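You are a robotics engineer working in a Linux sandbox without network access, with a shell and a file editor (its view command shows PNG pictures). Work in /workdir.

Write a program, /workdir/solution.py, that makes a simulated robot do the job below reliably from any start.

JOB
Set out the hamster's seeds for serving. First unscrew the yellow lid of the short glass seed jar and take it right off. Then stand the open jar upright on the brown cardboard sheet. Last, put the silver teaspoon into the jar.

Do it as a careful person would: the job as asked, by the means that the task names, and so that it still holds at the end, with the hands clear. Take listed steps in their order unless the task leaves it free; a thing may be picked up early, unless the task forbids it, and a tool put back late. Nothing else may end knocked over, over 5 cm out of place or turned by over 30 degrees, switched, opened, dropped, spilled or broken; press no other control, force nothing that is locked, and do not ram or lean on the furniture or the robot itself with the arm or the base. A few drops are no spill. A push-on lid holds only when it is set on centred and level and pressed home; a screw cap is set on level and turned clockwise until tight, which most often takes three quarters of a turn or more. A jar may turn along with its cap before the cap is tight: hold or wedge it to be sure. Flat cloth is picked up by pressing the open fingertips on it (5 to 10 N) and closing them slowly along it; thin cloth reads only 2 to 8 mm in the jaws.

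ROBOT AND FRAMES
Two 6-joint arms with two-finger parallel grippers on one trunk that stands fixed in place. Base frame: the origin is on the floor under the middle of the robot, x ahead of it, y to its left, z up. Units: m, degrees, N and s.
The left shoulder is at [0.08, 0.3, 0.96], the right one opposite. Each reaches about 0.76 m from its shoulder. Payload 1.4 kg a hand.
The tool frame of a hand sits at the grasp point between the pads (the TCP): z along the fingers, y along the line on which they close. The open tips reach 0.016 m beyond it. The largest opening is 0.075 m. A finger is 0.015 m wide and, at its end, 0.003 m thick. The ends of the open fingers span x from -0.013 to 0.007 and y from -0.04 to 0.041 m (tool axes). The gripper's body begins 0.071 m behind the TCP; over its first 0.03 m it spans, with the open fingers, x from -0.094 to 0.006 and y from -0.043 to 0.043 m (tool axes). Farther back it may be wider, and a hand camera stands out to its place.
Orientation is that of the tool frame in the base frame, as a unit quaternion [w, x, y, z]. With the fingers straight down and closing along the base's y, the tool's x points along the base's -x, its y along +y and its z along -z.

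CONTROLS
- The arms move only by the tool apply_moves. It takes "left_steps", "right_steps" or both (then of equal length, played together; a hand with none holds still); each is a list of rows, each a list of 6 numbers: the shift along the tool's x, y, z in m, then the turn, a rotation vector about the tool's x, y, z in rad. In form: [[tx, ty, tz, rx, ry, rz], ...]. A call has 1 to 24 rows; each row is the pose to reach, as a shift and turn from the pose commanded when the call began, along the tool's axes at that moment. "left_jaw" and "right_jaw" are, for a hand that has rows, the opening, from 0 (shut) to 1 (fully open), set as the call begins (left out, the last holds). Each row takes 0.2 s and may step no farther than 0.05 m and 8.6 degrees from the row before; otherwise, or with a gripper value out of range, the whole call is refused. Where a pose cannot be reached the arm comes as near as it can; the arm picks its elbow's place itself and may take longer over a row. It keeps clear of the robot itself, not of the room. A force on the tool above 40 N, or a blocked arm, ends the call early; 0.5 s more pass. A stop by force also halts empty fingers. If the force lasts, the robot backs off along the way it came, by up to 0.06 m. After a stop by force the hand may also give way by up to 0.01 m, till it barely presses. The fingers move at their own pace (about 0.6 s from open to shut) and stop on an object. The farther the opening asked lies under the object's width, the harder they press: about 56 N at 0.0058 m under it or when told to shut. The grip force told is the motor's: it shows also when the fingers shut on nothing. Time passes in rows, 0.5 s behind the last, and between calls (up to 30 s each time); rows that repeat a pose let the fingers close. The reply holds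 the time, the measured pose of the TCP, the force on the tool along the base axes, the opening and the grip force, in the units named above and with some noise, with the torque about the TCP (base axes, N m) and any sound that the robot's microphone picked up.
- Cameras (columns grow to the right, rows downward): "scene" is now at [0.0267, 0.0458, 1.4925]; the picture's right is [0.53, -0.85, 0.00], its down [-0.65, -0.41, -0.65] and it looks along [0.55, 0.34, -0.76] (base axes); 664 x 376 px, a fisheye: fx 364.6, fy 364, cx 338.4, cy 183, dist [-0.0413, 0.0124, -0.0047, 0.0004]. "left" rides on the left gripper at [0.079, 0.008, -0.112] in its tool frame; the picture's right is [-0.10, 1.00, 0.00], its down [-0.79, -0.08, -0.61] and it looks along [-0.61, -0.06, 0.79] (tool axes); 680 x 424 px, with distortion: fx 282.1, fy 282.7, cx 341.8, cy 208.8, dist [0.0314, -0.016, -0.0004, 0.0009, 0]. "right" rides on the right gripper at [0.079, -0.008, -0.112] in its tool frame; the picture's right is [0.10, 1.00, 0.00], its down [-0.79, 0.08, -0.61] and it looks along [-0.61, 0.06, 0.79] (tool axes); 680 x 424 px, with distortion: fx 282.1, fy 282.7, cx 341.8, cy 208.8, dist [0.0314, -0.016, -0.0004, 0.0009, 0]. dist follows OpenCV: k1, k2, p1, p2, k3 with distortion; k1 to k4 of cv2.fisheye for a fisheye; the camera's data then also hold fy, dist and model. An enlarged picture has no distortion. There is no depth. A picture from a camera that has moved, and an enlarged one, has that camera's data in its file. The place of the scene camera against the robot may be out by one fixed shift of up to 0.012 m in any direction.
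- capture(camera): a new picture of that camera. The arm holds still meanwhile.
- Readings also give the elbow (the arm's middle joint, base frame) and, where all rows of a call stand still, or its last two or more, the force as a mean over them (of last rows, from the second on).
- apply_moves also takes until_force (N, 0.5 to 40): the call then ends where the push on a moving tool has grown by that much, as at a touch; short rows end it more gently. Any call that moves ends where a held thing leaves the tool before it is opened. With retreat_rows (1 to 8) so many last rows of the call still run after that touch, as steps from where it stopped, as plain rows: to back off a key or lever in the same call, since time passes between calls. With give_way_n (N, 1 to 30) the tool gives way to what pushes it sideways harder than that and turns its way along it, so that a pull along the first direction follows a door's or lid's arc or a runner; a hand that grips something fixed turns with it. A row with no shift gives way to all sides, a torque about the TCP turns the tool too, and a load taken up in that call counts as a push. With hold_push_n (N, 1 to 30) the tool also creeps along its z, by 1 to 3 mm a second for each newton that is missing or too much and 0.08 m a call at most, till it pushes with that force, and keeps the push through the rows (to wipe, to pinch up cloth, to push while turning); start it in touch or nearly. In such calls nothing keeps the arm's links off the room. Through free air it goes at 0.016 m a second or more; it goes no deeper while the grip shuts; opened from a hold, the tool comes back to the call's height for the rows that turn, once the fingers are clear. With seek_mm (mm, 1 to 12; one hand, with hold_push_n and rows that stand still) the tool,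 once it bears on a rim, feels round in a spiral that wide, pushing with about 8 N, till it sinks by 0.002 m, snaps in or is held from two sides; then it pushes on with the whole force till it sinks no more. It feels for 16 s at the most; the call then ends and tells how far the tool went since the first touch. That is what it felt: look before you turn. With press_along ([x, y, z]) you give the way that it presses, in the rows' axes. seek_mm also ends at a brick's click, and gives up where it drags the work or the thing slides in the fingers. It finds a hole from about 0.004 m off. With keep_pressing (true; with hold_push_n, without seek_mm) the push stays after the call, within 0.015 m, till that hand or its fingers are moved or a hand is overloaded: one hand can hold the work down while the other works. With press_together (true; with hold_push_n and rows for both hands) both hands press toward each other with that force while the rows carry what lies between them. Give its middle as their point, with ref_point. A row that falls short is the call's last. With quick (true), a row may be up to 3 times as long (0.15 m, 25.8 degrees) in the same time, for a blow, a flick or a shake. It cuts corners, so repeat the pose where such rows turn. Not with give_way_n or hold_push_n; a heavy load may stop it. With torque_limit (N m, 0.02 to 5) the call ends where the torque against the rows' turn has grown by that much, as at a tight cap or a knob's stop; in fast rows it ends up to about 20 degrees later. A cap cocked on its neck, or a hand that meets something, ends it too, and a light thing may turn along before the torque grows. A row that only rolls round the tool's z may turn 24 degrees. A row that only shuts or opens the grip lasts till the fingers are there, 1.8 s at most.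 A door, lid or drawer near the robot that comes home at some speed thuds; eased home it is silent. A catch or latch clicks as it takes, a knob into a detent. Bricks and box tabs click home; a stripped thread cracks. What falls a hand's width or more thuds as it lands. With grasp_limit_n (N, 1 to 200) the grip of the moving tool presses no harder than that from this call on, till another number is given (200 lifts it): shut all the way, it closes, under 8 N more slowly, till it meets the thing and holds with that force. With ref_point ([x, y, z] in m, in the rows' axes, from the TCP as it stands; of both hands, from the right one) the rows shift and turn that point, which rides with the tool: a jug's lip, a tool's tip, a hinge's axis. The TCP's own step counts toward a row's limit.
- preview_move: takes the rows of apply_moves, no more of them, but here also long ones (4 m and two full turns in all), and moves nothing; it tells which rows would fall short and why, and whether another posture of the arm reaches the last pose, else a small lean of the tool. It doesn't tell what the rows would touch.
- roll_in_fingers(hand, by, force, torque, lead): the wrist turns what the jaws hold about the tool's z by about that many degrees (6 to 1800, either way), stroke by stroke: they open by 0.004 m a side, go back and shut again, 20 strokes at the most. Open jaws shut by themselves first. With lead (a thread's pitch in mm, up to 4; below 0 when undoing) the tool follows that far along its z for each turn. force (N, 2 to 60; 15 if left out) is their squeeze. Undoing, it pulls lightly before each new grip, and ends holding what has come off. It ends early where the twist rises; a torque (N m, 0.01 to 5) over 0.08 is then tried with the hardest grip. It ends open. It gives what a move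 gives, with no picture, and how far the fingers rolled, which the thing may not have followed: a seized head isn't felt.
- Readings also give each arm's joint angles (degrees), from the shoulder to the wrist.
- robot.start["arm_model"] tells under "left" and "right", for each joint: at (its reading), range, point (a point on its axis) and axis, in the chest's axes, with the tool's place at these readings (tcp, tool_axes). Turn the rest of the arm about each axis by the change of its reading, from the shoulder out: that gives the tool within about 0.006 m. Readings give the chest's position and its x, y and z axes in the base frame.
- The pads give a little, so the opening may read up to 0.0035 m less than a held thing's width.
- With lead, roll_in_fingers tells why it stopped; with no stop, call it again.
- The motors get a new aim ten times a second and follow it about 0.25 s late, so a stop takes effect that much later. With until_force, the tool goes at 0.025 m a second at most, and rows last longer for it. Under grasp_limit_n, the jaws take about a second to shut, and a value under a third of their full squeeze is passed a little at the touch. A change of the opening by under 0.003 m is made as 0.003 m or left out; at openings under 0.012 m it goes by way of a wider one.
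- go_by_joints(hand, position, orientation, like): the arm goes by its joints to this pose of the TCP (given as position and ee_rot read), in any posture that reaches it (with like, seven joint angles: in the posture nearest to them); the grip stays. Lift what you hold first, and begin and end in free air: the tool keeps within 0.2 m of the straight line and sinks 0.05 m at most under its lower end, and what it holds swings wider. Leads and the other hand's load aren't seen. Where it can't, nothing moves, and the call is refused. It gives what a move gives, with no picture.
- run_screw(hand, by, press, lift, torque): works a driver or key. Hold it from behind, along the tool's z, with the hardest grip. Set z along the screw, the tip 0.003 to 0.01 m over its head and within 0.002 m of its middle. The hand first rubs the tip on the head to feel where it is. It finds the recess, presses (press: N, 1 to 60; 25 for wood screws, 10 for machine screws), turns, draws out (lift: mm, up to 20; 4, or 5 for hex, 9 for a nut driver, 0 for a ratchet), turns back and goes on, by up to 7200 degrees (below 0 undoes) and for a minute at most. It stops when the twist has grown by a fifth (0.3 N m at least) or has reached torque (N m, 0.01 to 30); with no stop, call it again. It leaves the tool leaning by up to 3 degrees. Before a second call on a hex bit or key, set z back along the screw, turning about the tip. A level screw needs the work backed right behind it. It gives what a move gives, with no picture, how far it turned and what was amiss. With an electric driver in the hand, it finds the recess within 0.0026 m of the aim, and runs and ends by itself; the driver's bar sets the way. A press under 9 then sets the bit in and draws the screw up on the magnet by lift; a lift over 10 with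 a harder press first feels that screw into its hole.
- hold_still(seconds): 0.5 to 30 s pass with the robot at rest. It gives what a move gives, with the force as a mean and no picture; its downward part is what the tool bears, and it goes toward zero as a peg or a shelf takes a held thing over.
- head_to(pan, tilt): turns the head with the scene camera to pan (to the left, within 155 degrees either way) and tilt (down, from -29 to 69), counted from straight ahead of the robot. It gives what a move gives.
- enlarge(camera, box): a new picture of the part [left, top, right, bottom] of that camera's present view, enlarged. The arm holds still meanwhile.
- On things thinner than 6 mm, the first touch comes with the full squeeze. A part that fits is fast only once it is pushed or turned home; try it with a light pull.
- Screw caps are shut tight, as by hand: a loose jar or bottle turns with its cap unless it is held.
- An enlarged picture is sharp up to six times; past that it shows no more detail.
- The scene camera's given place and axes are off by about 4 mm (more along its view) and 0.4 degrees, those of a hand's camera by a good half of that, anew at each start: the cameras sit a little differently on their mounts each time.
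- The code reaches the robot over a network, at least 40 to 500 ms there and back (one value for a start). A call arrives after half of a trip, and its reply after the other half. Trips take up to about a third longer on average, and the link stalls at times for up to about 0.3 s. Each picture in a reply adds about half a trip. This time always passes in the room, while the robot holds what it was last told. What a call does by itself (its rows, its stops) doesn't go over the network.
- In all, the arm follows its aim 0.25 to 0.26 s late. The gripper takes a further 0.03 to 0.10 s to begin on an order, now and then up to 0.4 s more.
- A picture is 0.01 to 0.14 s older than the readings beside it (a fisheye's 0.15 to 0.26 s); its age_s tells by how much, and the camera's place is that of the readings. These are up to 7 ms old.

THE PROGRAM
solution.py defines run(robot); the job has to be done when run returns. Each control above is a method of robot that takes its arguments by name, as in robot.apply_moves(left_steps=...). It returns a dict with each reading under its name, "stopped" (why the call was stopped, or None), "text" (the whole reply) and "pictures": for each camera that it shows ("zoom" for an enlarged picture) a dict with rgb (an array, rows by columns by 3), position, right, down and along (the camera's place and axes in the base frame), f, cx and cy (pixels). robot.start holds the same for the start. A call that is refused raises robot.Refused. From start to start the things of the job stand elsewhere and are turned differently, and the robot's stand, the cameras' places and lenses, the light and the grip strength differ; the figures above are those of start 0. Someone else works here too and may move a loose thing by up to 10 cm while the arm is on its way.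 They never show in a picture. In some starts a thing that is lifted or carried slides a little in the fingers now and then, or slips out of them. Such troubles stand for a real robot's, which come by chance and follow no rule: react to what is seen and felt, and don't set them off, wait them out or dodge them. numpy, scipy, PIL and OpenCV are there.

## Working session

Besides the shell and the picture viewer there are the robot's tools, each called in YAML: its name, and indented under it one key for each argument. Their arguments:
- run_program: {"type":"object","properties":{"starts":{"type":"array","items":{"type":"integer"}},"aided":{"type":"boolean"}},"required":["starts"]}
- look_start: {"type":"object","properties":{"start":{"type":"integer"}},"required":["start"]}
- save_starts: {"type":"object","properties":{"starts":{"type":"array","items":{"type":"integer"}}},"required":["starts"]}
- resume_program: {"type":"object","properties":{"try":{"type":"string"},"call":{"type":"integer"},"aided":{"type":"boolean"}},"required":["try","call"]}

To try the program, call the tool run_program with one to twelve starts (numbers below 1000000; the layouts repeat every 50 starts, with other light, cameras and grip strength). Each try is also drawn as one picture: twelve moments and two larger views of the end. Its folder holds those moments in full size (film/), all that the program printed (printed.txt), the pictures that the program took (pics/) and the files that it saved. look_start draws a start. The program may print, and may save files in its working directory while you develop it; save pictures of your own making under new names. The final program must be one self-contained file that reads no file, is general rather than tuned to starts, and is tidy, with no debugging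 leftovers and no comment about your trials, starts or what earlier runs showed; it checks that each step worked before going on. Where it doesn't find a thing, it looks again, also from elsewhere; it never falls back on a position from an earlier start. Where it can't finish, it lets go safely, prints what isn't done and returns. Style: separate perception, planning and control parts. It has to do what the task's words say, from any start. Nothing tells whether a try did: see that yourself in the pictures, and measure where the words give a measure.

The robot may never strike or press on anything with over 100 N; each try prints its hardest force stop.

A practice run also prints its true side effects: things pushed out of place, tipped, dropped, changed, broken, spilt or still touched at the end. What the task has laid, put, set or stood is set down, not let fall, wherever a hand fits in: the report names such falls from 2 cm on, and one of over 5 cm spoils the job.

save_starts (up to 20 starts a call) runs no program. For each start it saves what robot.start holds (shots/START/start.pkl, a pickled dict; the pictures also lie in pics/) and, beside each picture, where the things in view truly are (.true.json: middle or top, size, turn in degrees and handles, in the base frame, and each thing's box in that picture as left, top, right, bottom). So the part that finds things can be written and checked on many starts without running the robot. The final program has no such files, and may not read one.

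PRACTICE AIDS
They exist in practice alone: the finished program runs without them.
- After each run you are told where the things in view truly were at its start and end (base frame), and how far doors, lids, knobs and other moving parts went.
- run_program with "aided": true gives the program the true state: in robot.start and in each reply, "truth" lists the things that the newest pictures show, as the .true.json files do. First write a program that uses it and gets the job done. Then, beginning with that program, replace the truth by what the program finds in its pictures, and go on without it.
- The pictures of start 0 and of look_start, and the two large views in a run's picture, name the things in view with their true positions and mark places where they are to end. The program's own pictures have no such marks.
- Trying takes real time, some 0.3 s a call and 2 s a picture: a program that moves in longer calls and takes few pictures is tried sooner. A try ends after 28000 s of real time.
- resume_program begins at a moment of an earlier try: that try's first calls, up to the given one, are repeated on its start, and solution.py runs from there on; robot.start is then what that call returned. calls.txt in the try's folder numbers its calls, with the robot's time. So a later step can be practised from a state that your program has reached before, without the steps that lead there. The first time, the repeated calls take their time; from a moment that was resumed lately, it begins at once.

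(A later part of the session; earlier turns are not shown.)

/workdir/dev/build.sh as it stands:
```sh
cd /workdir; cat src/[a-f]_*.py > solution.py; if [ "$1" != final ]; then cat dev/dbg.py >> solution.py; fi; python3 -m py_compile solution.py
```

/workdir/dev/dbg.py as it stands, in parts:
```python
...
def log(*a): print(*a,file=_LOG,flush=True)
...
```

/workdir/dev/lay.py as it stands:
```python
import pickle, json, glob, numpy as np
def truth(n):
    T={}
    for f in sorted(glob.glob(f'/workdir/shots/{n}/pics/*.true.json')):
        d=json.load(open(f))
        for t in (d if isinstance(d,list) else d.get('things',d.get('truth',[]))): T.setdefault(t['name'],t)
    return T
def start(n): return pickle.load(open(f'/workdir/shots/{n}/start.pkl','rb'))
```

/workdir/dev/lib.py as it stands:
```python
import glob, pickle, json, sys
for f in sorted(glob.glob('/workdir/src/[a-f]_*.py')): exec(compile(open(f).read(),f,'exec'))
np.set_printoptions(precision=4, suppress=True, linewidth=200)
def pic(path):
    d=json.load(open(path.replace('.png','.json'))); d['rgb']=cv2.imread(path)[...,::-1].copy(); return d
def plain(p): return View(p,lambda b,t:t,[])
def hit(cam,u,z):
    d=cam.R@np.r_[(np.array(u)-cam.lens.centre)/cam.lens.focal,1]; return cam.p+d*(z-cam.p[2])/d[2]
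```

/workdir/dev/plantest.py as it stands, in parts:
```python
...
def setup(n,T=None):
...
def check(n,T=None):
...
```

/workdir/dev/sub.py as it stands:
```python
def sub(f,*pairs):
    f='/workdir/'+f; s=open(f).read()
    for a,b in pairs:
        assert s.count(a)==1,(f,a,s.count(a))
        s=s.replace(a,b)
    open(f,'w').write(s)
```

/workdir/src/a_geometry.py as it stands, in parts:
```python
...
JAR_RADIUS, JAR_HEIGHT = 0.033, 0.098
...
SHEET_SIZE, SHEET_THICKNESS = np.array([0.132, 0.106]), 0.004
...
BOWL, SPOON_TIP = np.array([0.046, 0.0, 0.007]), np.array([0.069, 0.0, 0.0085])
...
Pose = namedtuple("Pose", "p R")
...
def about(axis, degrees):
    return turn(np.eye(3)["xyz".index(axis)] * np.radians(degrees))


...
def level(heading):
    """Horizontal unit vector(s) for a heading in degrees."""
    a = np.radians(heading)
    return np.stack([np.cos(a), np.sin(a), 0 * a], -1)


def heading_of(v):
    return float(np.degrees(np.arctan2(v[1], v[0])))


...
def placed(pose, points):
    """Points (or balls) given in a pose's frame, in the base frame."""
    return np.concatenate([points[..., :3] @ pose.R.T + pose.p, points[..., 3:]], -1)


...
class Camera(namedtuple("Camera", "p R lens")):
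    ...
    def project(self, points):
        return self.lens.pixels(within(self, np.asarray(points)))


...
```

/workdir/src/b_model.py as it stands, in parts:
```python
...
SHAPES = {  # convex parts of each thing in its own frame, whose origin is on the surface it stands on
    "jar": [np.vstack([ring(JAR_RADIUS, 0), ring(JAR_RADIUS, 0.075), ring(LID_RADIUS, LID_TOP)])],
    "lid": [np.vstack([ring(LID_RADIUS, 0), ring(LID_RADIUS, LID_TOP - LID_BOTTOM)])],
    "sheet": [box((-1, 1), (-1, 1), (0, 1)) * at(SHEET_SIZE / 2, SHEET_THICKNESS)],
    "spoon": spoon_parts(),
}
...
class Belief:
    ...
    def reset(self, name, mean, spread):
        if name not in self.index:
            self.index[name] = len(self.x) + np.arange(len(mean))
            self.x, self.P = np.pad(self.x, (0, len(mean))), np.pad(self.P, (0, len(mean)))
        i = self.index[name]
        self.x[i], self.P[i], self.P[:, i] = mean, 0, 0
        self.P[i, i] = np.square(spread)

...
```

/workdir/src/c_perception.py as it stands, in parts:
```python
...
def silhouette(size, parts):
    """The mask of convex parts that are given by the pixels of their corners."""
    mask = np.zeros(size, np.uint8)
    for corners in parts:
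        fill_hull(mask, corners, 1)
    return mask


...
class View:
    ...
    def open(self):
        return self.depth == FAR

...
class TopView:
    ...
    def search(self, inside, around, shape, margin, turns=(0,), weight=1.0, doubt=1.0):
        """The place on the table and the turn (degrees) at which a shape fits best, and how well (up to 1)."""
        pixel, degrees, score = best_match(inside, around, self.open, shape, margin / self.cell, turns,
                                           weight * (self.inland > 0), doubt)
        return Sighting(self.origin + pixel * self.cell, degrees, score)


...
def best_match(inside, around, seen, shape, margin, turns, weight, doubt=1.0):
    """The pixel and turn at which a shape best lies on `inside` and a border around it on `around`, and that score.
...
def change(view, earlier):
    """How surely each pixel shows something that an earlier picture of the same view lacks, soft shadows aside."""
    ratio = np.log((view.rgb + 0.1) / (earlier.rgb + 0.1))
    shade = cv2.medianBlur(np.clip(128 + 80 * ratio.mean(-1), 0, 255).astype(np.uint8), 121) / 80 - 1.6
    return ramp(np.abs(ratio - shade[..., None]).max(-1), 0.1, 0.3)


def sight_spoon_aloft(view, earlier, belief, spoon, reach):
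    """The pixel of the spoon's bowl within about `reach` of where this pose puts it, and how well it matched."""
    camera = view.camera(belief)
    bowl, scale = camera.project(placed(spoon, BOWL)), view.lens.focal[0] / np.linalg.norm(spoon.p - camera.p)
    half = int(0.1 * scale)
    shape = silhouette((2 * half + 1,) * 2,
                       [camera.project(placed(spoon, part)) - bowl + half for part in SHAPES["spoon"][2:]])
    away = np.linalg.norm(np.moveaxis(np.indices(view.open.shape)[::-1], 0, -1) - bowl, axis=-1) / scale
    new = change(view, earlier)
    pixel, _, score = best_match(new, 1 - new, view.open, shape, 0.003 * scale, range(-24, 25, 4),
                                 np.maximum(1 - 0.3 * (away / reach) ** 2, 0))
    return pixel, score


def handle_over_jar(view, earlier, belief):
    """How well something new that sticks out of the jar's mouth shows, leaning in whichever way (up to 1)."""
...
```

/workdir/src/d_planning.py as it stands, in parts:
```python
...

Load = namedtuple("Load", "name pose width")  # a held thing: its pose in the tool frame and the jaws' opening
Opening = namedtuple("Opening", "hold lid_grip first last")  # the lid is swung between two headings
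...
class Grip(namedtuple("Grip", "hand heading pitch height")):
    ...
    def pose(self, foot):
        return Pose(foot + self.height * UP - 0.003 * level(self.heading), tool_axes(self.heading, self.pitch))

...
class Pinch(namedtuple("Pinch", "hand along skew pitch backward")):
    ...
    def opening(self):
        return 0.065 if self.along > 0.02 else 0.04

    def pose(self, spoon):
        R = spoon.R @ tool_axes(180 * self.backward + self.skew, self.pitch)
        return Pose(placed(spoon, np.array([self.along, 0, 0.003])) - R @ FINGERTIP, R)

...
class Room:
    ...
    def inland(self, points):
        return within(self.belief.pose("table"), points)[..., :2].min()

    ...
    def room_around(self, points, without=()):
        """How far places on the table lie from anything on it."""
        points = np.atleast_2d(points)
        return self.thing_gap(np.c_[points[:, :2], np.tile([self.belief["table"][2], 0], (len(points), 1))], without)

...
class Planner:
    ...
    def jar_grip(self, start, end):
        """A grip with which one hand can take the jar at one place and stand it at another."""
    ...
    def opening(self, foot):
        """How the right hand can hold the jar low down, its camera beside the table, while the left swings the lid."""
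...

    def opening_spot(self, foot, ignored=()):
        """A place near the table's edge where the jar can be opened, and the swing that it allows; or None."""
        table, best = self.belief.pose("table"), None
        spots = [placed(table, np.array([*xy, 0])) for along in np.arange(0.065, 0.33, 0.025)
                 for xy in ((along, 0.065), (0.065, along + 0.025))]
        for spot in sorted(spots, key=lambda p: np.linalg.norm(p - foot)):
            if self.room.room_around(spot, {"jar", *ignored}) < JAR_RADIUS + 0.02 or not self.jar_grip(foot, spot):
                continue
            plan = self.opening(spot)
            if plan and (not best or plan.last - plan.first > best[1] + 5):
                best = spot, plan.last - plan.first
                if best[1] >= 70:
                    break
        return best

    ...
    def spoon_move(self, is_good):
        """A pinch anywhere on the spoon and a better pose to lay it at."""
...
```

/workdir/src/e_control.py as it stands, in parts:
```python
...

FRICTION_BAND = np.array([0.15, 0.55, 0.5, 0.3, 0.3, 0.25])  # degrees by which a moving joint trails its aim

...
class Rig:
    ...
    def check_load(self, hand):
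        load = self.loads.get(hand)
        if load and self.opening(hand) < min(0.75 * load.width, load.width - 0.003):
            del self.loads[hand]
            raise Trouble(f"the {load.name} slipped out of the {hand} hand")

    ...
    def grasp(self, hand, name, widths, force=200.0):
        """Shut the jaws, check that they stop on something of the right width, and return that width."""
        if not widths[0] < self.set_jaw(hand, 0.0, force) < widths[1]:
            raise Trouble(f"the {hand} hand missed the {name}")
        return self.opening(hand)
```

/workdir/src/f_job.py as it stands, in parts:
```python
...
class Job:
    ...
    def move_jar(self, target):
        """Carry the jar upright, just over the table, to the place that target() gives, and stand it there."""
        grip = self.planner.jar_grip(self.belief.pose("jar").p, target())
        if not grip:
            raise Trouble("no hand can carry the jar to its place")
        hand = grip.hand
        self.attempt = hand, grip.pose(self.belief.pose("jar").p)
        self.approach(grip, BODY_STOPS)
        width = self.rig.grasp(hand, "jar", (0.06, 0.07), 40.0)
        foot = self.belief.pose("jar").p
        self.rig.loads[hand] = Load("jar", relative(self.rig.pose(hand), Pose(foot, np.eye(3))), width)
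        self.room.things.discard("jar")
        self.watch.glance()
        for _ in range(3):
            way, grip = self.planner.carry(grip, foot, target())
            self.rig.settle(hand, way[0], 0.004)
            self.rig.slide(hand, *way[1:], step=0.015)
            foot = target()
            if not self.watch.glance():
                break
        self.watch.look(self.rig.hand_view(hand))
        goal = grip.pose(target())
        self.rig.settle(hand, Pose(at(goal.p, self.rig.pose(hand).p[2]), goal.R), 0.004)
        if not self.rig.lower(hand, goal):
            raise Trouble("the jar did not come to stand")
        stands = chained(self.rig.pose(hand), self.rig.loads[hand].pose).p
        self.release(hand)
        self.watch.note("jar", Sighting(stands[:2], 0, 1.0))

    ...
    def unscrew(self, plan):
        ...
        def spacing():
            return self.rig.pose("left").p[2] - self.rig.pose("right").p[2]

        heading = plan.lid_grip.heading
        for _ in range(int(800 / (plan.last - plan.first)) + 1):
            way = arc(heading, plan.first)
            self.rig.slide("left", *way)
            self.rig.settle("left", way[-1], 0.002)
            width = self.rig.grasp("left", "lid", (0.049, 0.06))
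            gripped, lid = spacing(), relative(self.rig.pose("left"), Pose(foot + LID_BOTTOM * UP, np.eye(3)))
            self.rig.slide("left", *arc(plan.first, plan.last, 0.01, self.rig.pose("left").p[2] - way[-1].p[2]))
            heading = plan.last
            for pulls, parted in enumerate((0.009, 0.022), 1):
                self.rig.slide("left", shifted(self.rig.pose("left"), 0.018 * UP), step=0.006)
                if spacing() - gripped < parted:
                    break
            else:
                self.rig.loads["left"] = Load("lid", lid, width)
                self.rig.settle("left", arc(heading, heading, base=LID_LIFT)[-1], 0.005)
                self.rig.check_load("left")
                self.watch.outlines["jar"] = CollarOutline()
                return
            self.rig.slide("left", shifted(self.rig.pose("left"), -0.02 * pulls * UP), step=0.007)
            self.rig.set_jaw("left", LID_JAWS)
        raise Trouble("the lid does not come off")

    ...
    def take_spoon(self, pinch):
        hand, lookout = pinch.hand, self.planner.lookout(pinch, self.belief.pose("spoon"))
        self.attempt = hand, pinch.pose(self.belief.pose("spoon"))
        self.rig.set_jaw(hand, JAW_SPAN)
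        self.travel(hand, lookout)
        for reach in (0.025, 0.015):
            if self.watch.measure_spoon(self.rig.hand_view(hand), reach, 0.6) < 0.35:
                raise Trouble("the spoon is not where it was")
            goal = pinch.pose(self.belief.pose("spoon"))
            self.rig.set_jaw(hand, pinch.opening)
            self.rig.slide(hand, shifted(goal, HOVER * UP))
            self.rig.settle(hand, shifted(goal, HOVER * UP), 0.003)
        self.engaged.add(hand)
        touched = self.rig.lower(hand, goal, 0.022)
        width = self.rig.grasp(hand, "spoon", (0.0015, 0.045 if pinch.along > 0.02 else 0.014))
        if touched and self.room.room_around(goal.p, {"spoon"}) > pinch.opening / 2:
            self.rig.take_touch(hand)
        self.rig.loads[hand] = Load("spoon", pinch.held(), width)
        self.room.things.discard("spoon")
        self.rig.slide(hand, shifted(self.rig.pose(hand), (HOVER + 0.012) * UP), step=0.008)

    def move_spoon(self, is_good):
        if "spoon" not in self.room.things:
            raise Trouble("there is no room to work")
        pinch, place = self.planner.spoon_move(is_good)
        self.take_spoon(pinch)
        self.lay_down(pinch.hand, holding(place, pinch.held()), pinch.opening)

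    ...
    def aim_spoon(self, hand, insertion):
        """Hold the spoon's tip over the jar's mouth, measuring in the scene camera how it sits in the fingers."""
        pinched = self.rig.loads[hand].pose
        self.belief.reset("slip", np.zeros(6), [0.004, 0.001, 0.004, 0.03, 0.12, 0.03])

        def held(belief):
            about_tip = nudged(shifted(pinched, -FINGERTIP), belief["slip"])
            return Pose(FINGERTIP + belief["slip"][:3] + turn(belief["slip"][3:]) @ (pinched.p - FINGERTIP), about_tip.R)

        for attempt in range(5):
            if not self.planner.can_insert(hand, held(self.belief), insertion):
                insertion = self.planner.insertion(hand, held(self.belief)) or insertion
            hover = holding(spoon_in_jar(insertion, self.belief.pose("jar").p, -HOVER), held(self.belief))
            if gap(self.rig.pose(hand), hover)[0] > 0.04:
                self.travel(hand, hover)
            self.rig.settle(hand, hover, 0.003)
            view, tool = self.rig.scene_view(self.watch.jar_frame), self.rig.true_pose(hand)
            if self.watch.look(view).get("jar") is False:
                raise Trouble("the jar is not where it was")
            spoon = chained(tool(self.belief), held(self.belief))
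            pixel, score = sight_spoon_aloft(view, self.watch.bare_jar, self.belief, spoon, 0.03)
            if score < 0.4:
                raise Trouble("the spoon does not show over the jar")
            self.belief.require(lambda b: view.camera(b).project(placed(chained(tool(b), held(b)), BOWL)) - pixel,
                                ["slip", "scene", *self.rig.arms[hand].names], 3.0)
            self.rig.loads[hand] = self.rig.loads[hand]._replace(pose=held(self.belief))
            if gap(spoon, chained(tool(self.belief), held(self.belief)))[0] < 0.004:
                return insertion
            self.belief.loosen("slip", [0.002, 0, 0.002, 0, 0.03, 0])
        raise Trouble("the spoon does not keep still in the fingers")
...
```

View /tmp/m.jpg

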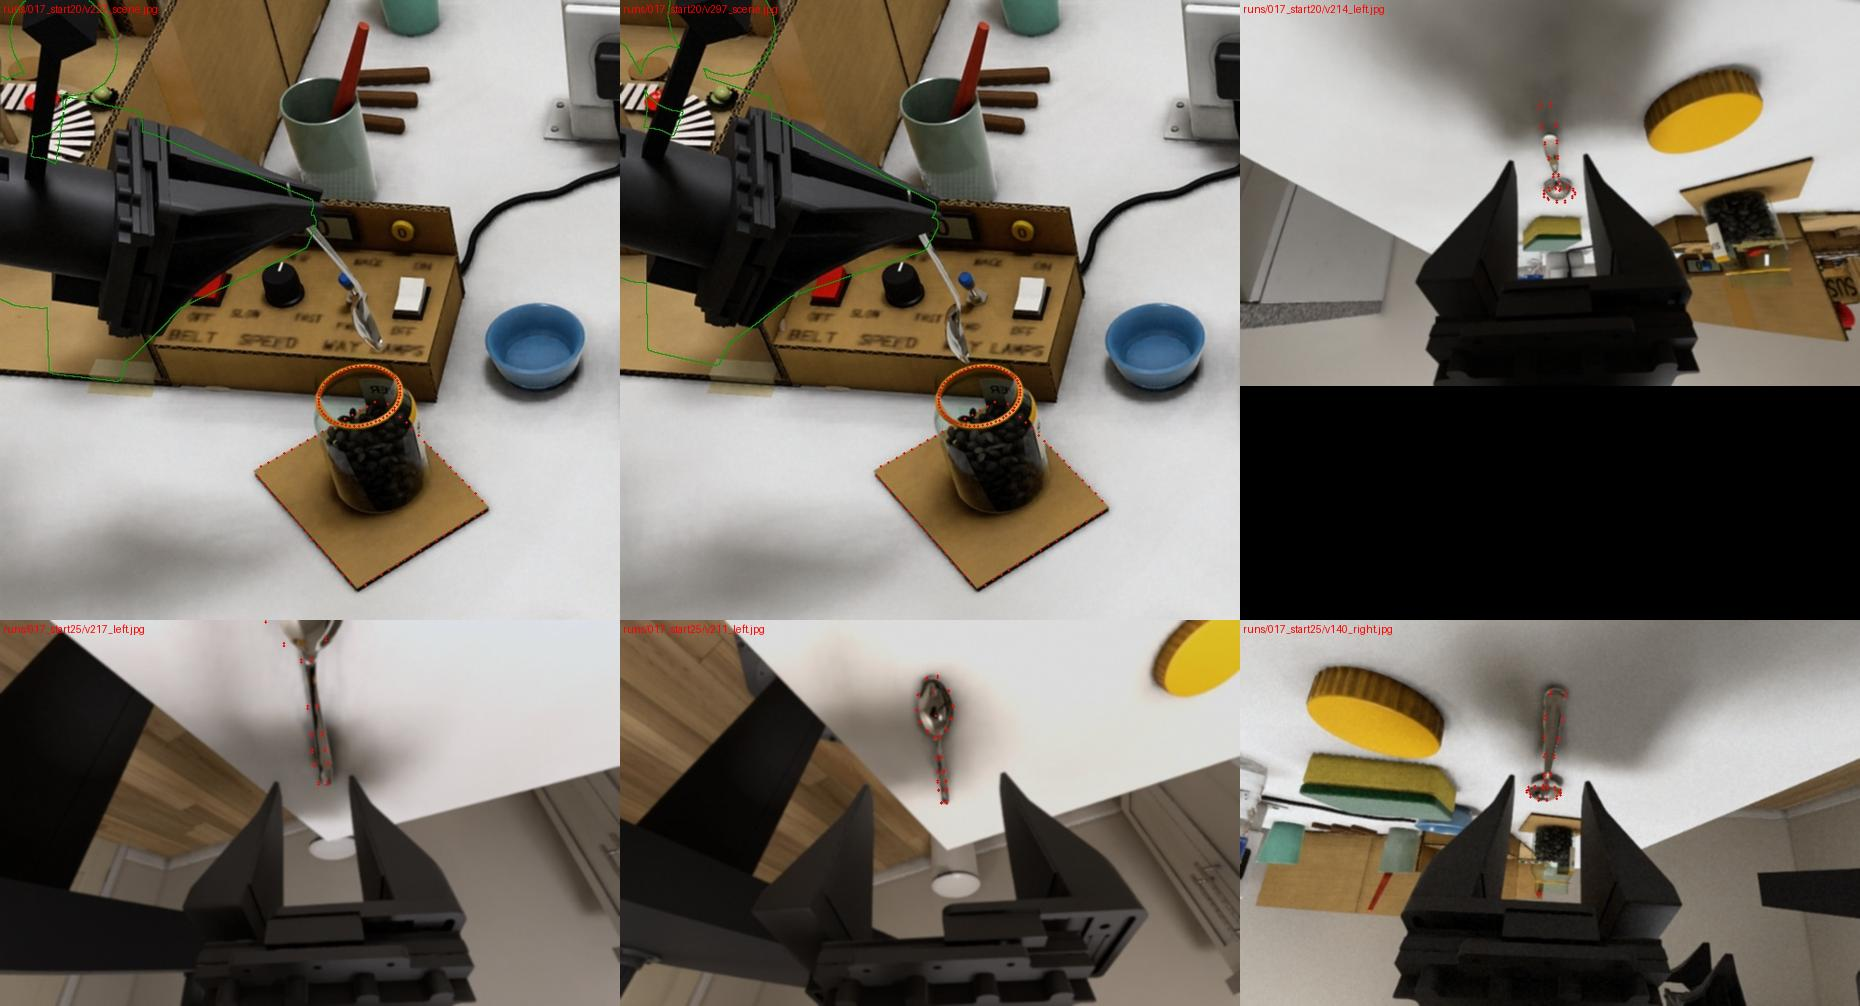

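```bash
cd /workdir; cat > /tmp/pin.py <<'E'
import glob,re,sys
for d in sorted(glob.glob('runs/01[3-9]*')+glob.glob('runs/0[2-9]*')):
    if len(sys.argv)>1 and d<'runs/'+sys.argv[1]: continue
    L=open(d+'/log.txt').read().split('\n')
    for i,l in enumerate(L):
        if l.startswith('== take_spoon'):
            p=re.sub(r'np.float64|[()\' ]','',l[14:]); seq=[]; prev=''; on=False; end=''
            for x in L[i+1:]:
                if x.startswith('!!'): end=x[3:70]; break
                if x.startswith('== release'): break
                if x.startswith(' #'):
                    m=re.search(r' w([\d.]+) .*spoon\[\S+ \S+ (\d+)\]y\S+?t(\d+)',x)
                    if not m: continue
                    if '_jaw=0.0' in x: on=True; seq.append('t'+prev)
                    prev=m[3]
                    if on and len(seq)<5: seq.append(f'w{m[1]}/t{m[3]}')
            if seq: print(d[5:],p,' '.join(seq),end)
E
python3 /tmp/pin.py | cut -c1-170
```

```text
013_start1 right,-0.02,0,70,True t0 w6.0/t1 w6.0/t2 w6.0/t3 w6.0/t2 
013_start2 right,-0.045,0,90,True t0 w7.4/t7 w7.4/t12 w7.4/t70 w7.4/t100 
013_start3 left,-0.045,0,90,True t0 w7.6/t8 w7.6/t9 w8.0/t73 w8.0/t83 
013_start4 right,0.005,0,52,True t1 w0.0/t5 take_spoon the right hand missed the spoon
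013_start4 right,-0.045,0,60,True t13 w5.9/t11 w5.9/t10 w5.9/t63 w5.9/t63 
013_start6 left,-0.02,0,70,False t0 w6.1/t0 w6.1/t0 w6.1/t1 w6.1/t1 
013_start6 left,-0.045,0,70,False t0 w7.1/t0 w7.1/t1 w7.1/t52 w7.1/t81 
014_start10 left,-0.045,0,70,False t18 w7.4/t18 w7.4/t17 w7.4/t48 w7.4/t85 
014_start11 left,-0.045,0,70,False t0 w7.9/t0 w7.9/t0 w0.0/t13 aim_spoon the spoon slipped out of the left hand
014_start11 left,-0.045,0,70,False t13 w7.3/t9 w7.3/t9 w7.3/t62 w7.3/t83 
014_start12 left,-0.045,0,80,True t18 w0.0/t18 take_spoon the left hand missed the spoon
014_start12 left,-0.045,0,90,True t18 w7.8/t12 w7.8/t13 w7.8/t82 w7.8/t83 
014_start13 left,-0.045,0,60,False t0 w7.9/t5 w7.9/t5 w7.9/t55 w7.9/t91 
014_start7 left,-0.045,0,60,False t0 w7.9/t6 w7.9/t4 w7.9/t55 w7.9/t92 
014_start8 left,-0.045,0,50,False t0 w0.0/t0 take_spoon the left hand missed the spoon
014_start8 left,-0.045,0,50,False t0 w0.0/t0 take_spoon the left hand missed the spoon
014_start8 left,-0.045,0,50,False t0 w0.0/t0 take_spoon the left hand missed the spoon
014_start8 left,-0.045,0,50,False t0 w0.0/t0 take_spoon the left hand missed the spoon
014_start9 left,-0.045,0,90,True t0 w7.8/t0 take_spoon the left hand cannot reach its goal
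015_start1 right,0.005,0,70,True t0 w4.4/t18 w4.4/t19 w4.4/t19 w4.4/t19 
015_start1 left,-0.045,0,90,True t18 w7.6/t11 w7.6/t10 w7.6/t75 w7.6/t83 
015_start14 right,-0.045,0,50,False t0 w7.7/t0 w7.7/t1 w7.7/t83 w7.7/t89 
015_start15 right,-0.045,0,70,True t18 w1.6/t91 w1.6/t92 w1.6/t93 w1.6/t97 
015_start16 left,-0.045,0,60,False t0 w7.6/t1 w7.6/t1 w7.6/t92 w7.6/t91 
015_start17 right,-0.045,0,90,True t13 w7.7/t11 w7.7/t10 w7.7/t71 w1.4/t98 aim_spoon the spoon slipped out of the right hand
015_start8 left,-0.045,0,60,False t0 w8.1/t1 w8.1/t1 w8.1/t79 w8.1/t95 
015_start9 left,-0.045,0,80,True t0 w7.4/t1 w7.4/t1 w7.4/t58 w7.4/t74 
016_start0 left,-0.045,0,80,True t0 w7.4/t1 w7.4/t1 w7.4/t76 w7.4/t77 
016_start18 right,-0.02,0,70,False t0 w6.0/t1 w6.0/t1 w0.0/t0 lay_down the spoon slipped out of the right hand
016_start18 right,-0.02,0,70,False t0 w6.0/t1 w0.0/t5 take_spoon the spoon slipped out of the right hand
016_start18 right,0.005,0,70,False t5 w4.6/t0 w0.0/t13 take_spoon the spoon slipped out of the right hand
016_start18 right,-0.02,0,70,False t13 w5.8/t13 w5.8/t13 w5.6/t22 w5.5/t22 
016_start18 left,-0.045,0,90,True t18 w7.6/t16 w7.6/t17 w7.5/t79 w7.6/t85 
016_start21 left,-0.045,0,60,False t0 w7.9/t1 w7.9/t10 w7.9/t86 w7.9/t100 
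016_start22 left,-0.045,0,70,False t0 w7.7/t10 w7.7/t10 w7.7/t65 w7.7/t84 
016_start23 right,-0.045,0,80,True t0 w7.4/t0 w7.4/t0 w7.4/t82 w7.4/t85 
017_start19 left,-0.045,0,70,False t0 w7.9/t1 w7.8/t1 w7.9/t54 w7.8/t89 
017_start20 right,0.005,-15,46,True t0 w5.0/t1 w5.0/t2 w5.0/t2 w5.0/t0 
017_start20 right,-0.02,0,70,True t0 w1.8/t94 w1.8/t93 w1.8/t94 w1.8/t94 
017_start20 left,-0.045,0,60,False t18 w6.8/t19 w6.4/t20 w0.0/t177 aim_spoon the spoon slipped out of the left hand
017_start20 left,-0.045,0,60,False t176 w8.4/t177 w8.4/t176 w8.4/t83 w8.4/t83 aim_spoon the spoon does not show over the jar
017_start20 left,-0.045,0,60,False t176 w8.4/t176 w8.4/t175 w8.4/t93 w8.4/t84 aim_spoon the spoon does not show over the jar
017_start20 left,-0.045,0,60,False t176 w8.4/t176 w8.4/t175 w8.4/t84 w8.4/t84 
017_start24 left,-0.045,0,60,False t0 w7.9/t2 w7.9/t3 w7.9/t92 w7.9/t93 
017_start25 right,-0.02,0,52,False t0 w6.3/t0 w6.1/t2 w6.1/t2 w6.1/t1 
017_start25 right,-0.02,0,70,False t13 w6.0/t8 w6.0/t8 w6.0/t9 w6.0/t8 
017_start25 left,-0.045,0,70,True t13 w1.2/t87 take_spoon the left hand missed the spoon
017_start25 right,-0.02,0,70,False t18 w5.8/t18 w5.8/t18 w5.8/t17 w5.8/t17 
017_start25 left,-0.045,0,70,True t18 w1.2/t91 take_spoon the left hand missed the spoon
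017_start26 right,-0.045,0,70,True t0 w7.6/t0 w7.6/t1 w7.6/t72 w7.6/t72 
017_start27 right,-0.045,0,60,False t0 w8.0/t2 w8.0/t2 w8.0/t76 w8.0/t86 
017_start28 left,-0.02,0,70,True t0 w5.9/t1 w5.9/t1 w5.9/t8 w5.9/t1 
017_start28 left,-0.045,0,90,True t0 w7.8/t8 w7.8/t8 w7.8/t82 w7.8/t82 
017_start29 right,-0.045,0,90,True t0 w7.2/t11 w7.2/t10 w7.2/t54 w7.2/t90 
```

```bash
cd /workdir; grep -n "^== \(open_jar\|move_jar\|approach\)\|plan at\|^note jar\|-> lower" runs/017_start19/log.txt | cut -c1-150 | head -60; grep -n "jar\[" runs/017_start19/log.txt | sed -n 8,24p | cut -c1-150
```

```text
6:note jar [532 -106] y0 score 0.94 err[-9 9] y128
12:== open_jar
13:   plan at [536 -107] inland [169 94] None
14:   plan at [532 -136] inland [165 65] (80, 22, -95, -40)
15:   plan at [557 -136] inland [190 65] (80, 22, -85, -40)
16:   plan at [507 -136] inland [140 65] (80, 22, -100, -40)
17:   plan at [582 -136] inland [215 65] (80, 22, -80, -40)
18:   plan at [482 -136] inland [115 65] (80, 30, -100, -40)
19:   plan at [607 -136] inland [240 65] None
20:   plan at [457 -136] inland [90 65] (80, 30, -105, -40)
21:   plan at [632 -136] inland [265 65] None
22:   plan at [432 -111] inland [65 90] (84, 30, -115, -35)
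23:== move_jar
24:== approach ('right', np.float64(22.114), 35, np.float64(0.055))
50:-> lower True
54:note jar [437 -108] y0 score 1.00 err[-8 4] y132
58:note jar [440 -110] y0 score 0.87 err[-5 2] y132
64:== open_jar
65:   plan at [438 -110] inland [74 98] None
66:   plan at [429 -117] inland [65 90] (76, 30, -115, -45)
67:== move_jar
68:== approach ('right', np.float64(26.779), 35, np.float64(0.055))
92:-> lower True
96:note jar [430 -116] y0 score 1.00 err[-9 3] y132
100:note jar [434 -118] y0 score 0.86 err[-5 1] y132
106:== open_jar
107:   plan at [431 -117] inland [69 90] None
108:   plan at [428 -117] inland [65 90] None
109:   plan at [428 -92] inland [65 115] None
110:   plan at [428 -142] inland [65 65] None
111:   plan at [453 -143] inland [90 65] (72, 30, -110, -50)
112:   plan at [478 -143] inland [115 65] (72, 22, -105, -50)
113:   plan at [503 -143] inland [140 65] (72, 22, -100, -50)
114:   plan at [528 -143] inland [165 65] (72, 22, -95, -50)
115:   plan at [553 -143] inland [190 65] (72, 22, -85, -50)
116:   plan at [578 -143] inland [215 65] None
117:   plan at [603 -143] inland [240 65] None
118:   plan at [628 -143] inland [265 65] None
119:   plan at [653 -143] inland [290 65] None
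120:   plan at [678 -143] inland [315 65] None
121:== move_jar
122:== approach ('right', np.float64(26.266), 35, np.float64(0.055))
146:-> lower True
150:note jar [457 -141] y0 score 1.00 err[-9 3] y127
154:note jar [458 -142] y0 score 0.92 err[-8 2] y127
160:== open_jar
161:   plan at [457 -142] inland [96 66] (72, 22, -110, -50)
162:== approach ('right', 72, 6, np.float64(0.026))
178:== approach ('left', np.float64(-80.0), 22, np.float64(0.099))
236:-> lower True
249:note jar [454 -140] y0 score 0.99 err[-4 -3] y132
256:== move_jar
257:== approach ('left', np.float64(-48.131), 35, np.float64(0.055))
285:-> lower True
289:note jar [574 214] y0 score 1.00 err[-4 -12] y165
293:note jar [582 220] y0 score 1.00 err[4 -6] y165
316:-> lower True
333:-> lower False
341:note jar [582 220] y0 score 0.99 err[4 -6] y165
27: #11 17s R=4 p[467 -140 852] d[-5 -3 -12] h22 F[-4 0 2] T-0.01 w75.0 jar[541 -115 799]y128t0  
28:look#12 right s2.2 sheet1.00 jar0.78 table1.00 jar[534 -113] err[-7 2] 
29: #13 18s R=3 p[493 -129 831] d[-8 -1 -11] h22 F[-4 -1 1] T-0.04 w75.0 jar[541 -115 799]y128t0  
30:look#14 right s0.4 jar0.71 table1.00 jar[534 -113] err[-7 2] 
31: #15 20s R=2 p[493 -129 829] d[-8 -1 -10] h22 F[-4 -1 2] T-0.01 w75.0 jar[541 -115 799]y128t0  
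32: #16 22s R=6 p[533 -113 803] d[-8 -1 -11] h22 F[-3 -2 2] T0.04 w75.0 jar[541 -115 799]y128t0  
33: #17 22s R=2 p[533 -113 803] d[-8 -1 -11] h22 F[2 0 1] T0.0 w75.0 jar[541 -115 799]y128t0  
34: #18 23s R=2 p[529 -114 800] d[-8 -1 -11] h22 F[2 0 0] T0.03 w75.0 jar[541 -115 799]y128t0  
35: #19 25s R=2 R_jaw=0.0 gl=40.0 p[529 -114 800] d[-8 -1 -11] h22 F[2 1 0] T0.01 w63.4 jar[541 -116 799]y128t0  
36:look#20 scene s0.5 sheet1.00 table0.93 table0.88 jar[534 -113] err[-7 3] 
38: #21 28s R=3 p[526 -116 801] d[-8 -1 -11] h22 F[1 0 -4] T-0.02 w63.4 jar[537 -118 800]y128t2  
39: #22 29s R=3 p[525 -117 805] d[-8 -1 -11] h22 F[0 0 -7] T-0.02 w63.4 jar[536 -120 802]y127t2  
40: #23 30s R=3 p[529 -115 812] d[-8 -1 -11] h22 F[0 0 -5] T-0.03 w63.4 jar[540 -118 810]y127t1  
41: #24 34s R=15 p[430 -114 811] d[-7 -3 -9] h27 F[3 1 -4] T0.0 w63.4 jar[441 -117 807]y132t1  
42:look#25 scene s0.3 sheet1.00 table0.84 table1.00 jar[534 -113] err[93 4] 
44:look#26 right s0.5 table0.81 table1.00 jar[534 -112] err[93 5] 
45: #27 37s R=3 p[431 -112 807] d[-8 -3 -9] h27 F[-2 -2 0] T-0.04 w63.4 jar[443 -114 804]y132t1  
```

```bash
cd /workdir; cat > /tmp/e.py <<'E'
exec(open('dev/sub.py').read())
sub('src/c_perception.py',
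('''    """The pixel of the spoon's bowl within about `reach` of where this pose puts it, and how well it matched."""
    camera = view.camera(belief)
    bowl, scale = camera.project(placed(spoon, BOWL)), view.lens.focal[0] / np.linalg.norm(spoon.p - camera.p)
    half = int(0.1 * scale)
    shape = silhouette((2 * half + 1,) * 2,
                       [camera.project(placed(spoon, part)) - bowl + half for part in SHAPES["spoon"][2:]])
    away = np.linalg.norm(np.moveaxis(np.indices(view.open.shape)[::-1], 0, -1) - bowl, axis=-1) / scale
    new = change(view, earlier)
    pixel, _, score = best_match(new, 1 - new, view.open, shape, 0.003 * scale, range(-24, 25, 4),
                                 np.maximum(1 - 0.3 * (away / reach) ** 2, 0))
    return pixel, score
''','''    """The pixel of the spoon's bowl within about `reach` of where this pose puts it, and how well it matched.
    The spoon may have rolled over in the fingers."""
    camera = view.camera(belief)
    bowl, scale = camera.project(placed(spoon, BOWL)), view.lens.focal[0] / np.linalg.norm(spoon.p - camera.p)
    away = np.linalg.norm(np.moveaxis(np.indices(view.open.shape)[::-1], 0, -1) - bowl, axis=-1) / scale
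    new, half, matches = change(view, earlier), int(0.1 * scale), []
    for roll in range(0, 360, 90):
        parts = [placed(spoon, (part - BOWL) @ about("x", roll) + BOWL) for part in SHAPES["spoon"][2:]]
        shape = silhouette((2 * half + 1,) * 2, [camera.project(part) - bowl + half for part in parts])
        matches.append(best_match(new, 1 - new, view.open, shape, 0.003 * scale, range(-24, 25, 4),
                                  np.maximum(1 - 0.3 * (away / reach) ** 2, 0)))
    pixel, _, score = max(matches, key=lambda match: match[2])
    return pixel, score
'''))
sub('src/d_planning.py',
('''Load = namedtuple("Load", "name pose width")  # a held thing: its pose in the tool frame and the jaws' opening''',
 '''Load = namedtuple("Load", "name pose")  # a held thing and its pose in the tool frame'''),
('''    def opening_spot(self, foot, ignored=()):''','''    def opening_spot(self, foot):'''),
('''            if self.room.room_around(spot, {"jar", *ignored}) < JAR_RADIUS + 0.02 or not self.jar_grip(foot, spot):
                continue
            plan = self.opening(spot)
''','''            if self.room.room_around(spot, {"jar"}) < JAR_RADIUS + 0.02 or not self.jar_grip(foot, spot):
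                continue
            plan = self.opening(spot + table.R @ [0.009, 0.009, 0])  # allowing for a jar that ends up a little inland
'''))
sub('src/e_control.py',
('''FRICTION_BAND =''','''LEAST_WIDTH = {"jar": 0.049, "lid": 0.04, "spoon": 0.0006}  # with the jaws closer than this, the thing is not in them
FRICTION_BAND ='''),
('''self.opening(hand) < min(0.75 * load.width, load.width - 0.003):''','''self.opening(hand) < LEAST_WIDTH[load.name]:'''),
('''        """Shut the jaws, check that they stop on something of the right width, and return that width."""''',
 '''        """Shut the jaws, and check that they stop on something of the right width."""'''),
('''missed the {name}")
        return self.opening(hand)''','''missed the {name}")'''))
sub('src/f_job.py',
('''width = self.rig.grasp(hand, "jar", (0.06, 0.07), 40.0)''','''self.rig.grasp(hand, "jar", (0.06, 0.07), 40.0)'''),
('''Pose(foot, np.eye(3))), width)''','''Pose(foot, np.eye(3))))'''),
('''width = self.rig.grasp("left", "lid"''','''self.rig.grasp("left", "lid"'''),
('''Load("lid", lid, width)''','''Load("lid", lid)'''),
('''width = self.rig.grasp(hand, "spoon", (0.0015, 0.045''','''self.rig.grasp(hand, "spoon", (LEAST_WIDTH["spoon"], 0.045'''),
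('''pinch.held(), width)''','''pinch.held())'''),
('''        self.belief.reset("slip", np.zeros(6), [0.004, 0.001, 0.004, 0.03, 0.12, 0.03])
''','''        askew = 0.03 if self.rig.opening(hand) > 0.004 else 0.1  # held by its edges, or rolled onto its faces
        self.belief.reset("slip", np.zeros(6), [0.004, 0.001, 0.004, askew, 0.12, askew])
'''),
('''            if score < 0.4:''','''            if score < 0.35:'''))
E
python3 /tmp/e.py; grep -n "Load(\|\.width" src/*.py dev/*.py | cut -c1-160; cat dev/plantest.py | head -50
```

```text
src/f_job.py:284:        self.rig.loads[hand] = Load("jar", relative(self.rig.pose(hand), Pose(foot, np.eye(3))))
src/f_job.py:365:                self.rig.loads["left"] = Load("lid", lid)
src/f_job.py:393:        self.rig.loads[hand] = Load("spoon", pinch.held())
dev/plantest.py:27:    j.rig.loads['left']=Load('lid',relative(plan.lid_grip.pose(foot),Pose(foot+LID_BOTTOM*UP,np.eye(3))),.054)
exec(open('/workdir/dev/lib.py').read()); import time; sys.path.insert(0,'/workdir/dev')
from lay import truth,start
class R_:
    Refused=KeyError
def setup(n,T=None):
    r=R_(); r.start=dict(start(n%30)); j=Job(r); b=j.belief; T=T or truth(n)
    d=np.array(T['water dish']['centre'][:2])
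    b.reset('table',[*(d-.33),.75,0],np.zeros(4))
    for k,m in(('jar','seed jar'),('sheet','cardboard offcut'),('spoon','teaspoon')): j.watch.note(k,Sighting(T[m]['centre'][:2],T[m]['yaw'],1))
    xs,ys=np.meshgrid(*(np.arange(a,c,.01) for a,c in WORK_AREA.T)); H=np.zeros(xs.shape)
    H[(xs>d[0]-.035)&(ys>d[1]+.055)]=.25; H[np.hypot(xs-d[0]-.01,ys-d[1])<.045]=.06; H[(abs(xs-d[0]-.015)<.065)&(abs(ys-d[1]+.11)<.04)]=.1
    j.room.map_clutter(H)
    for h in HANDS:
        K=j.rig.arms[h].kinematics; q=K.inverse(PARKED[h])[0]; a=np.zeros(7); a[K.real]=q; P=K.forward(q)
        r.start[h+'_joint angles']=a; r.start[h+'_position']=P.p; r.start[h+'_ee_rot']=np.roll(Rotation.from_matrix(P.R).as_quat(),1)
    j.rig.scene_place=np.array([.031,.007,1.482])
    return j
def check(n,T=None):
    j=setup(n,T); b=j.belief; p=j.planner; t0=time.time(); foot=b.pose('jar').p; out=f'{n} '
    plan=p.opening(foot) if j.room.inland(foot)>.05 else None
    if not plan or plan.last-plan.first<55:
        sp=p.opening_spot(foot)
        if not sp: print(out,'NO SPOT'); return
        g=p.jar_grip(foot,sp[0]); way,_=p.carry(g,foot,sp[0]); out+=f"fetch {g.hand[0]}{g.pitch} to {np.round(sp[0][:2]-b['table'][:2],3)} z{way[3].p[2]-.805:.3f} "
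        foot=sp[0]; j.watch.note('jar',Sighting(foot[:2],0,1)); plan=p.opening(foot)
    out+=f"hold {plan.hold.heading} p{plan.lid_grip.pitch} {plan.first:.0f}..{plan.last:.0f} t{time.time()-t0:.0f} "; t0=time.time()
    j.rig.loads['left']=Load('lid',relative(plan.lid_grip.pose(foot),Pose(foot+LID_BOTTOM*UP,np.eye(3))),.054)
    L=p.lid_place('left'); j.rig.loads.clear(); j.watch.note('lid',Sighting(L.p[:2],0,1)); out+=f"lid{np.round(L.p[:2]-foot[:2],2)} "
    e=p.place_on_sheet(); g=p.jar_grip(foot,e); way,l=p.carry(g,foot,e); out+=f"carry {g.hand[0]}{g.pitch} z{way[3].p[2]-.809:.3f} t{time.time()-t0:.0f} "; t0=time.time()
    j.watch.note('jar',Sighting(e[:2],0,1)); b.x[b.index['jar'][2]]=.004
    kn={}; pi=p.serving_pinch(b.pose('spoon'),kn)
    if not pi:
        pm,place=p.spoon_move(lambda s:p.serving_pinch(s,kn)); pi=p.serving_pinch(place,kn); out+=f"MOVE {tuple(pm)} {np.round(place.p[:2],2)} "
    print(out+f"{pi.hand[0]}{pi.pitch}{'b' if pi.backward else 'f'} cost{kn[pi].cost:.0f} t{time.time()-t0:.0f}",flush=True)
if __name__=='__main__':
    for n in map(int,sys.argv[1:]):
        try: check(n)
        except Trouble as e: print(n,'TROUBLE',e)
```

```bash
cd /workdir; sed -i 's/np.eye(3))),.054)/np.eye(3))))/' dev/plantest.py; (python3 dev/plantest.py $(seq 0 2 29) > /tmp/p0.txt & python3 dev/plantest.py $(seq 1 2 29) > /tmp/p1.txt; wait); sort -n /tmp/p0.txt /tmp/p1.txt | cut -c1-190; python3 - <<'E'
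import sys; sys.path.insert(0,'/workdir/dev')
import numpy as np
from lay import truth
R=[]
for n in range(30):
    T=truth(n); c=np.array(T['water dish']['centre'][:2])-.33
    R.append([*c,*[v for k in('seed jar','cardboard offcut','teaspoon') for v in np.array(T[k]['centre'][:2])-c]])
R=np.array(R); print(np.round(R.min(0),3)); print(np.round(R.max(0),3))
for a,b in((2,4),(2,6),(4,6)): print(np.round(np.sort(np.linalg.norm(R[:,a:a+2]-R[:,b:b+2],axis=1))[:4],3))
E
```

```text
0 fetch r35 to [0.14  0.065] z0.012 hold 88 p30 -100..-30 t2 lid[-0.07  0.41] carry l35 z0.012 t0 MOVE ('left', -0.02, 0, 70, True) [ 0.45 -0.  ] r90b cost-10 t2
1 hold 84 p30 -115..-35 t0 lid[0.13 0.  ] carry l35 z0.026 t0 MOVE ('right', 0.005, 0, 70, True) [ 0.45 -0.  ] l90b cost-1 t2
2 fetch r35 to [0.115 0.065] z0.012 hold 80 p22 -95..-40 t3 lid[-0.05  0.49] carry l35 z0.012 t0 MOVE ('left', -0.02, 0, 70, True) [0.49 0.03] l80b cost8 t3
3 fetch r35 to [0.09  0.065] z0.012 hold 80 p30 -105..-40 t2 lid[0.1  0.04] carry l35 z0.026 t0 l90b cost-1 t2
4 hold 88 p30 -105..-30 t0 lid[0.15 0.23] carry l35 z0.012 t0 MOVE ('right', 0.005, 0, 52, True) [ 0.52 -0.07] r70b cost8 t1
5 fetch r35 to [0.115 0.065] z0.012 hold 88 p30 -105..-30 t0 lid[0.13 0.02] carry l35 z0.026 t0 l60f cost-9 t0
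6  NO SPOT
8 fetch r35 to [0.065 0.065] z0.026 hold 80 p30 -100..-40 t1 lid[0.13 0.09] carry l35 z0.026 t0 l60f cost-4 t0
10 fetch r35 to [0.09  0.065] z0.012 hold 80 p30 -105..-40 t2 lid[0.1  0.04] carry l35 z0.012 t0 r90b cost-10 t1
12 fetch r35 to [0.14  0.065] z0.012 hold 88 p30 -100..-30 t1 lid[0.08 0.46] carry l35 z0.026 t0 l80b cost8 t1
14 fetch r35 to [0.215 0.065] z0.012 hold 80 p22 -95..-40 t1 lid[-0.15  0.12] carry r35 z0.012 t0 r60f cost0 t1
16 hold 84 p22 -90..-35 t0 lid[-0.11  0.01] carry r35 z0.026 t0 l70f cost-1 t0
18 fetch r35 to [0.19  0.065] z0.012 hold 80 p22 -85..-40 t1 lid[0.03 0.39] carry r35 z0.012 t0 MOVE ('right', -0.02, 0, 70, False) [ 0.45 -0.  ] l70f cost-1 t1
20 fetch r35 to [0.09  0.065] z0.012 hold 88 p30 -100..-30 t1 lid[-0.02  0.27] carry l35 z0.012 t0 MOVE ('right', 0.005, -15, 46, True) [ 0.49 -0.  ] l60f cost-1 t1
22 hold 72 p30 -115..-50 t0 lid[0.12 0.02] carry l35 z0.026 t0 l70f cost-1 t0
24 hold 76 p22 -105..-45 t0 lid[0.1  0.05] carry l35 z0.012 t0 l60f cost-10 t0
26 fetch r35 to [0.115 0.065] z0.012 hold 80 p22 -95..-40 t2 lid[0.1  0.39] carry l35 z0.012 t0 r70b cost8 t1
28 fetch r35 to [0.065 0.065] z0.012 hold 88 p30 -115..-30 t0 lid[0.1  0.04] carry l35 z0.012 t0 MOVE ('left', -0.02, 0, 70, True) [ 0.45 -0.  ] l80b cost8 t3
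[ 0.32  -0.25   0.05   0.042  0.062  0.261  0.036  0.053]
[ 0.42  -0.15   0.247  0.159  0.199  0.446  0.251  0.282]
[0.188 0.228 0.237 0.246]
[0.086 0.087 0.112 0.119]
[0.126 0.132 0.136 0.147]Traceback (most recent call last):
  File "/workdir/dev/plantest.py", line 37, in <module>
    try: check(n)
         ~~~~~^^^
  File "/workdir/dev/plantest.py", line 26, in check
    out+=f"hold {plan.hold.heading} p{plan.lid_grip.pitch} {plan.first:.0f}..{plan.last:.0f} t{time.time()-t0:.0f} "; t0=time.time()
                 ^^^^^^^^^
AttributeError: 'NoneType' object has no attribute 'hold'
```

```bash
cd /workdir; cat > /tmp/e.py <<'E'
exec(open('dev/sub.py').read())
sub('src/d_planning.py',
('''            plan = self.opening(spot + table.R @ [0.009, 0.009, 0])  # allowing for a jar that ends up a little inland
            if plan and (not best or plan.last - plan.first > best[1] + 5):
                best = spot, plan.last - plan.first
                if best[1] >= 70:
                    break
''','''            swing = min(self.swing(spot + table.R @ [error, error, 0]) for error in (-0.004, 0.009))
            if swing > (best[1] + 5 if best else 0):
                best = spot, swing
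                if swing >= 70:
                    break
'''),
('''    def opening_spot(self, foot):
        """A place near the table's edge where the jar can be opened, and the swing that it allows; or None."""''',
'''    def swing(self, foot):
        """How far the lid can be turned in one stroke at a place (0: the jar can't be opened there)."""
        plan = self.opening(foot)
        return plan.last - plan.first if plan else 0

    def opening_spot(self, foot):
        """A place near the table's edge where the jar can be opened even if set a little off, and its swing; or None."""'''))
E
python3 /tmp/e.py
cat > dev/randtest.py <<'E'
exec(open('/workdir/dev/plantest.py').read().split("if __name__")[0])
def rand(n):
    g=np.random.default_rng(n); c=np.array([g.choice([.32,.37,.42]),g.choice([-.15,-.2,-.25])])
    while True:
        j=g.uniform([.045,.04],[.25,.16]); s=g.uniform([.06,.26],[.2,.45]); p=g.uniform([.035,.05],[.25,.29]); y=g.uniform(-180,180); ys=g.uniform(-180,180)
        line=p+np.linspace(-.07,.07,9)[:,None]*level(y)[:2]
        loc=(np.c_[line-s,np.zeros(9)]@about('z',ys))[:,:2]
        if np.linalg.norm(j-s)>.18 and np.linalg.norm(line-j,axis=1).min()>.065 and line.min()>.005 and line[:,0].max()<.27 and (np.abs(loc)-SHEET_SIZE/2).max(1).min()>.03: break
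    return {'water dish':{'centre':np.r_[c+.33,0]},'seed jar':{'centre':np.r_[c+j,0],'yaw':0},'cardboard offcut':{'centre':np.r_[c+s,0],'yaw':ys},'teaspoon':{'centre':np.r_[c+p,0],'yaw':y}}
def full(n):
    T=rand(n); j=setup(n,T); b=j.belief; p=j.planner; foot=b.pose('jar').p
    if p.swing(foot)*(j.room.inland(foot)>.05)==0 and not p.opening_spot(foot):
        pm,place=p.spoon_move(lambda place: j.room.inland(place.p) > 0.15)
        T['teaspoon']={'centre':place.p,'yaw':heading_of(place.R[:,0])}; print(n,'spoon first',end=' | ')
    check(n,T)
if __name__=='__main__':
  for n in map(int,sys.argv[1:]):
    try: full(n)
    except Exception as e:
        T=rand(n); c=T['water dish']['centre'][:2]-.33
        print(n,'TROUBLE',repr(e),np.round(c,2),*[np.round(T[k]['centre'][:2]-c,3) for k in('seed jar','cardboard offcut','teaspoon')],round(T['teaspoon']['yaw']),flush=True)
E
export OMP_NUM_THREADS=1; (python3 dev/randtest.py $(seq 100 2 219) > /tmp/p0.txt & python3 dev/randtest.py $(seq 101 2 219) > /tmp/p1.txt; wait); cat /tmp/p0.txt /tmp/p1.txt | wc -l; sort -n /tmp/p0.txt /tmp/p1.txt | grep "TROUBLE\|NO SPOT\|first" | cut -c1-200
```

```text
120
107 spoon first | 107 fetch r35 to [0.09  0.065] z0.012 hold 76 p30 -120..-45 t4 lid[0.1  0.04] carry r35 z0.026 t0 l60f cost-10 t0
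146 spoon first | 146 fetch r35 to [0.065 0.065] z0.012 hold 72 p22 -100..-50 t3 lid[0.15 0.34] carry r35 z0.026 t0 r60f cost4 t0
179 spoon first | 179 fetch r35 to [0.09  0.065] z0.012 hold 72 p22 -90..-50 t4 lid[0.1  0.12] carry r35 z0.012 t0 MOVE ('left', 0.005, 0, 60, True) [ 0.49 -0.04] r90b cost-10 t1
189 spoon first | 189 fetch r35 to [0.065 0.065] z0.012 hold 80 p30 -110..-40 t2 lid[0.1  0.04] carry l35 z0.026 t0 MOVE ('left', -0.02, 0, 70, True) [ 0.45 -0.  ] l80b cost8 t2
194 spoon first | 194 fetch r35 to [0.09  0.065] z0.012 hold 72 p22 -90..-50 t4 lid[0.   0.54] carry l35 z0.012 t0 MOVE ('left', -0.02, 0, 70, True) [ 0.49 -0.  ] l70b cost12 t1
218 spoon first | 218 fetch r35 to [0.09  0.065] z0.012 hold 72 p22 -105..-50 t4 lid[0.1  0.07] carry l35 z0.026 t0 l60f cost-8 t0
```

```bash
cd /workdir; sh dev/build.sh; python3 -m py_compile solution.py && echo ok; grep -c "def swing" solution.py; grep -c "LEAST_WIDTH" solution.py
```

```text
ok
1
3
```

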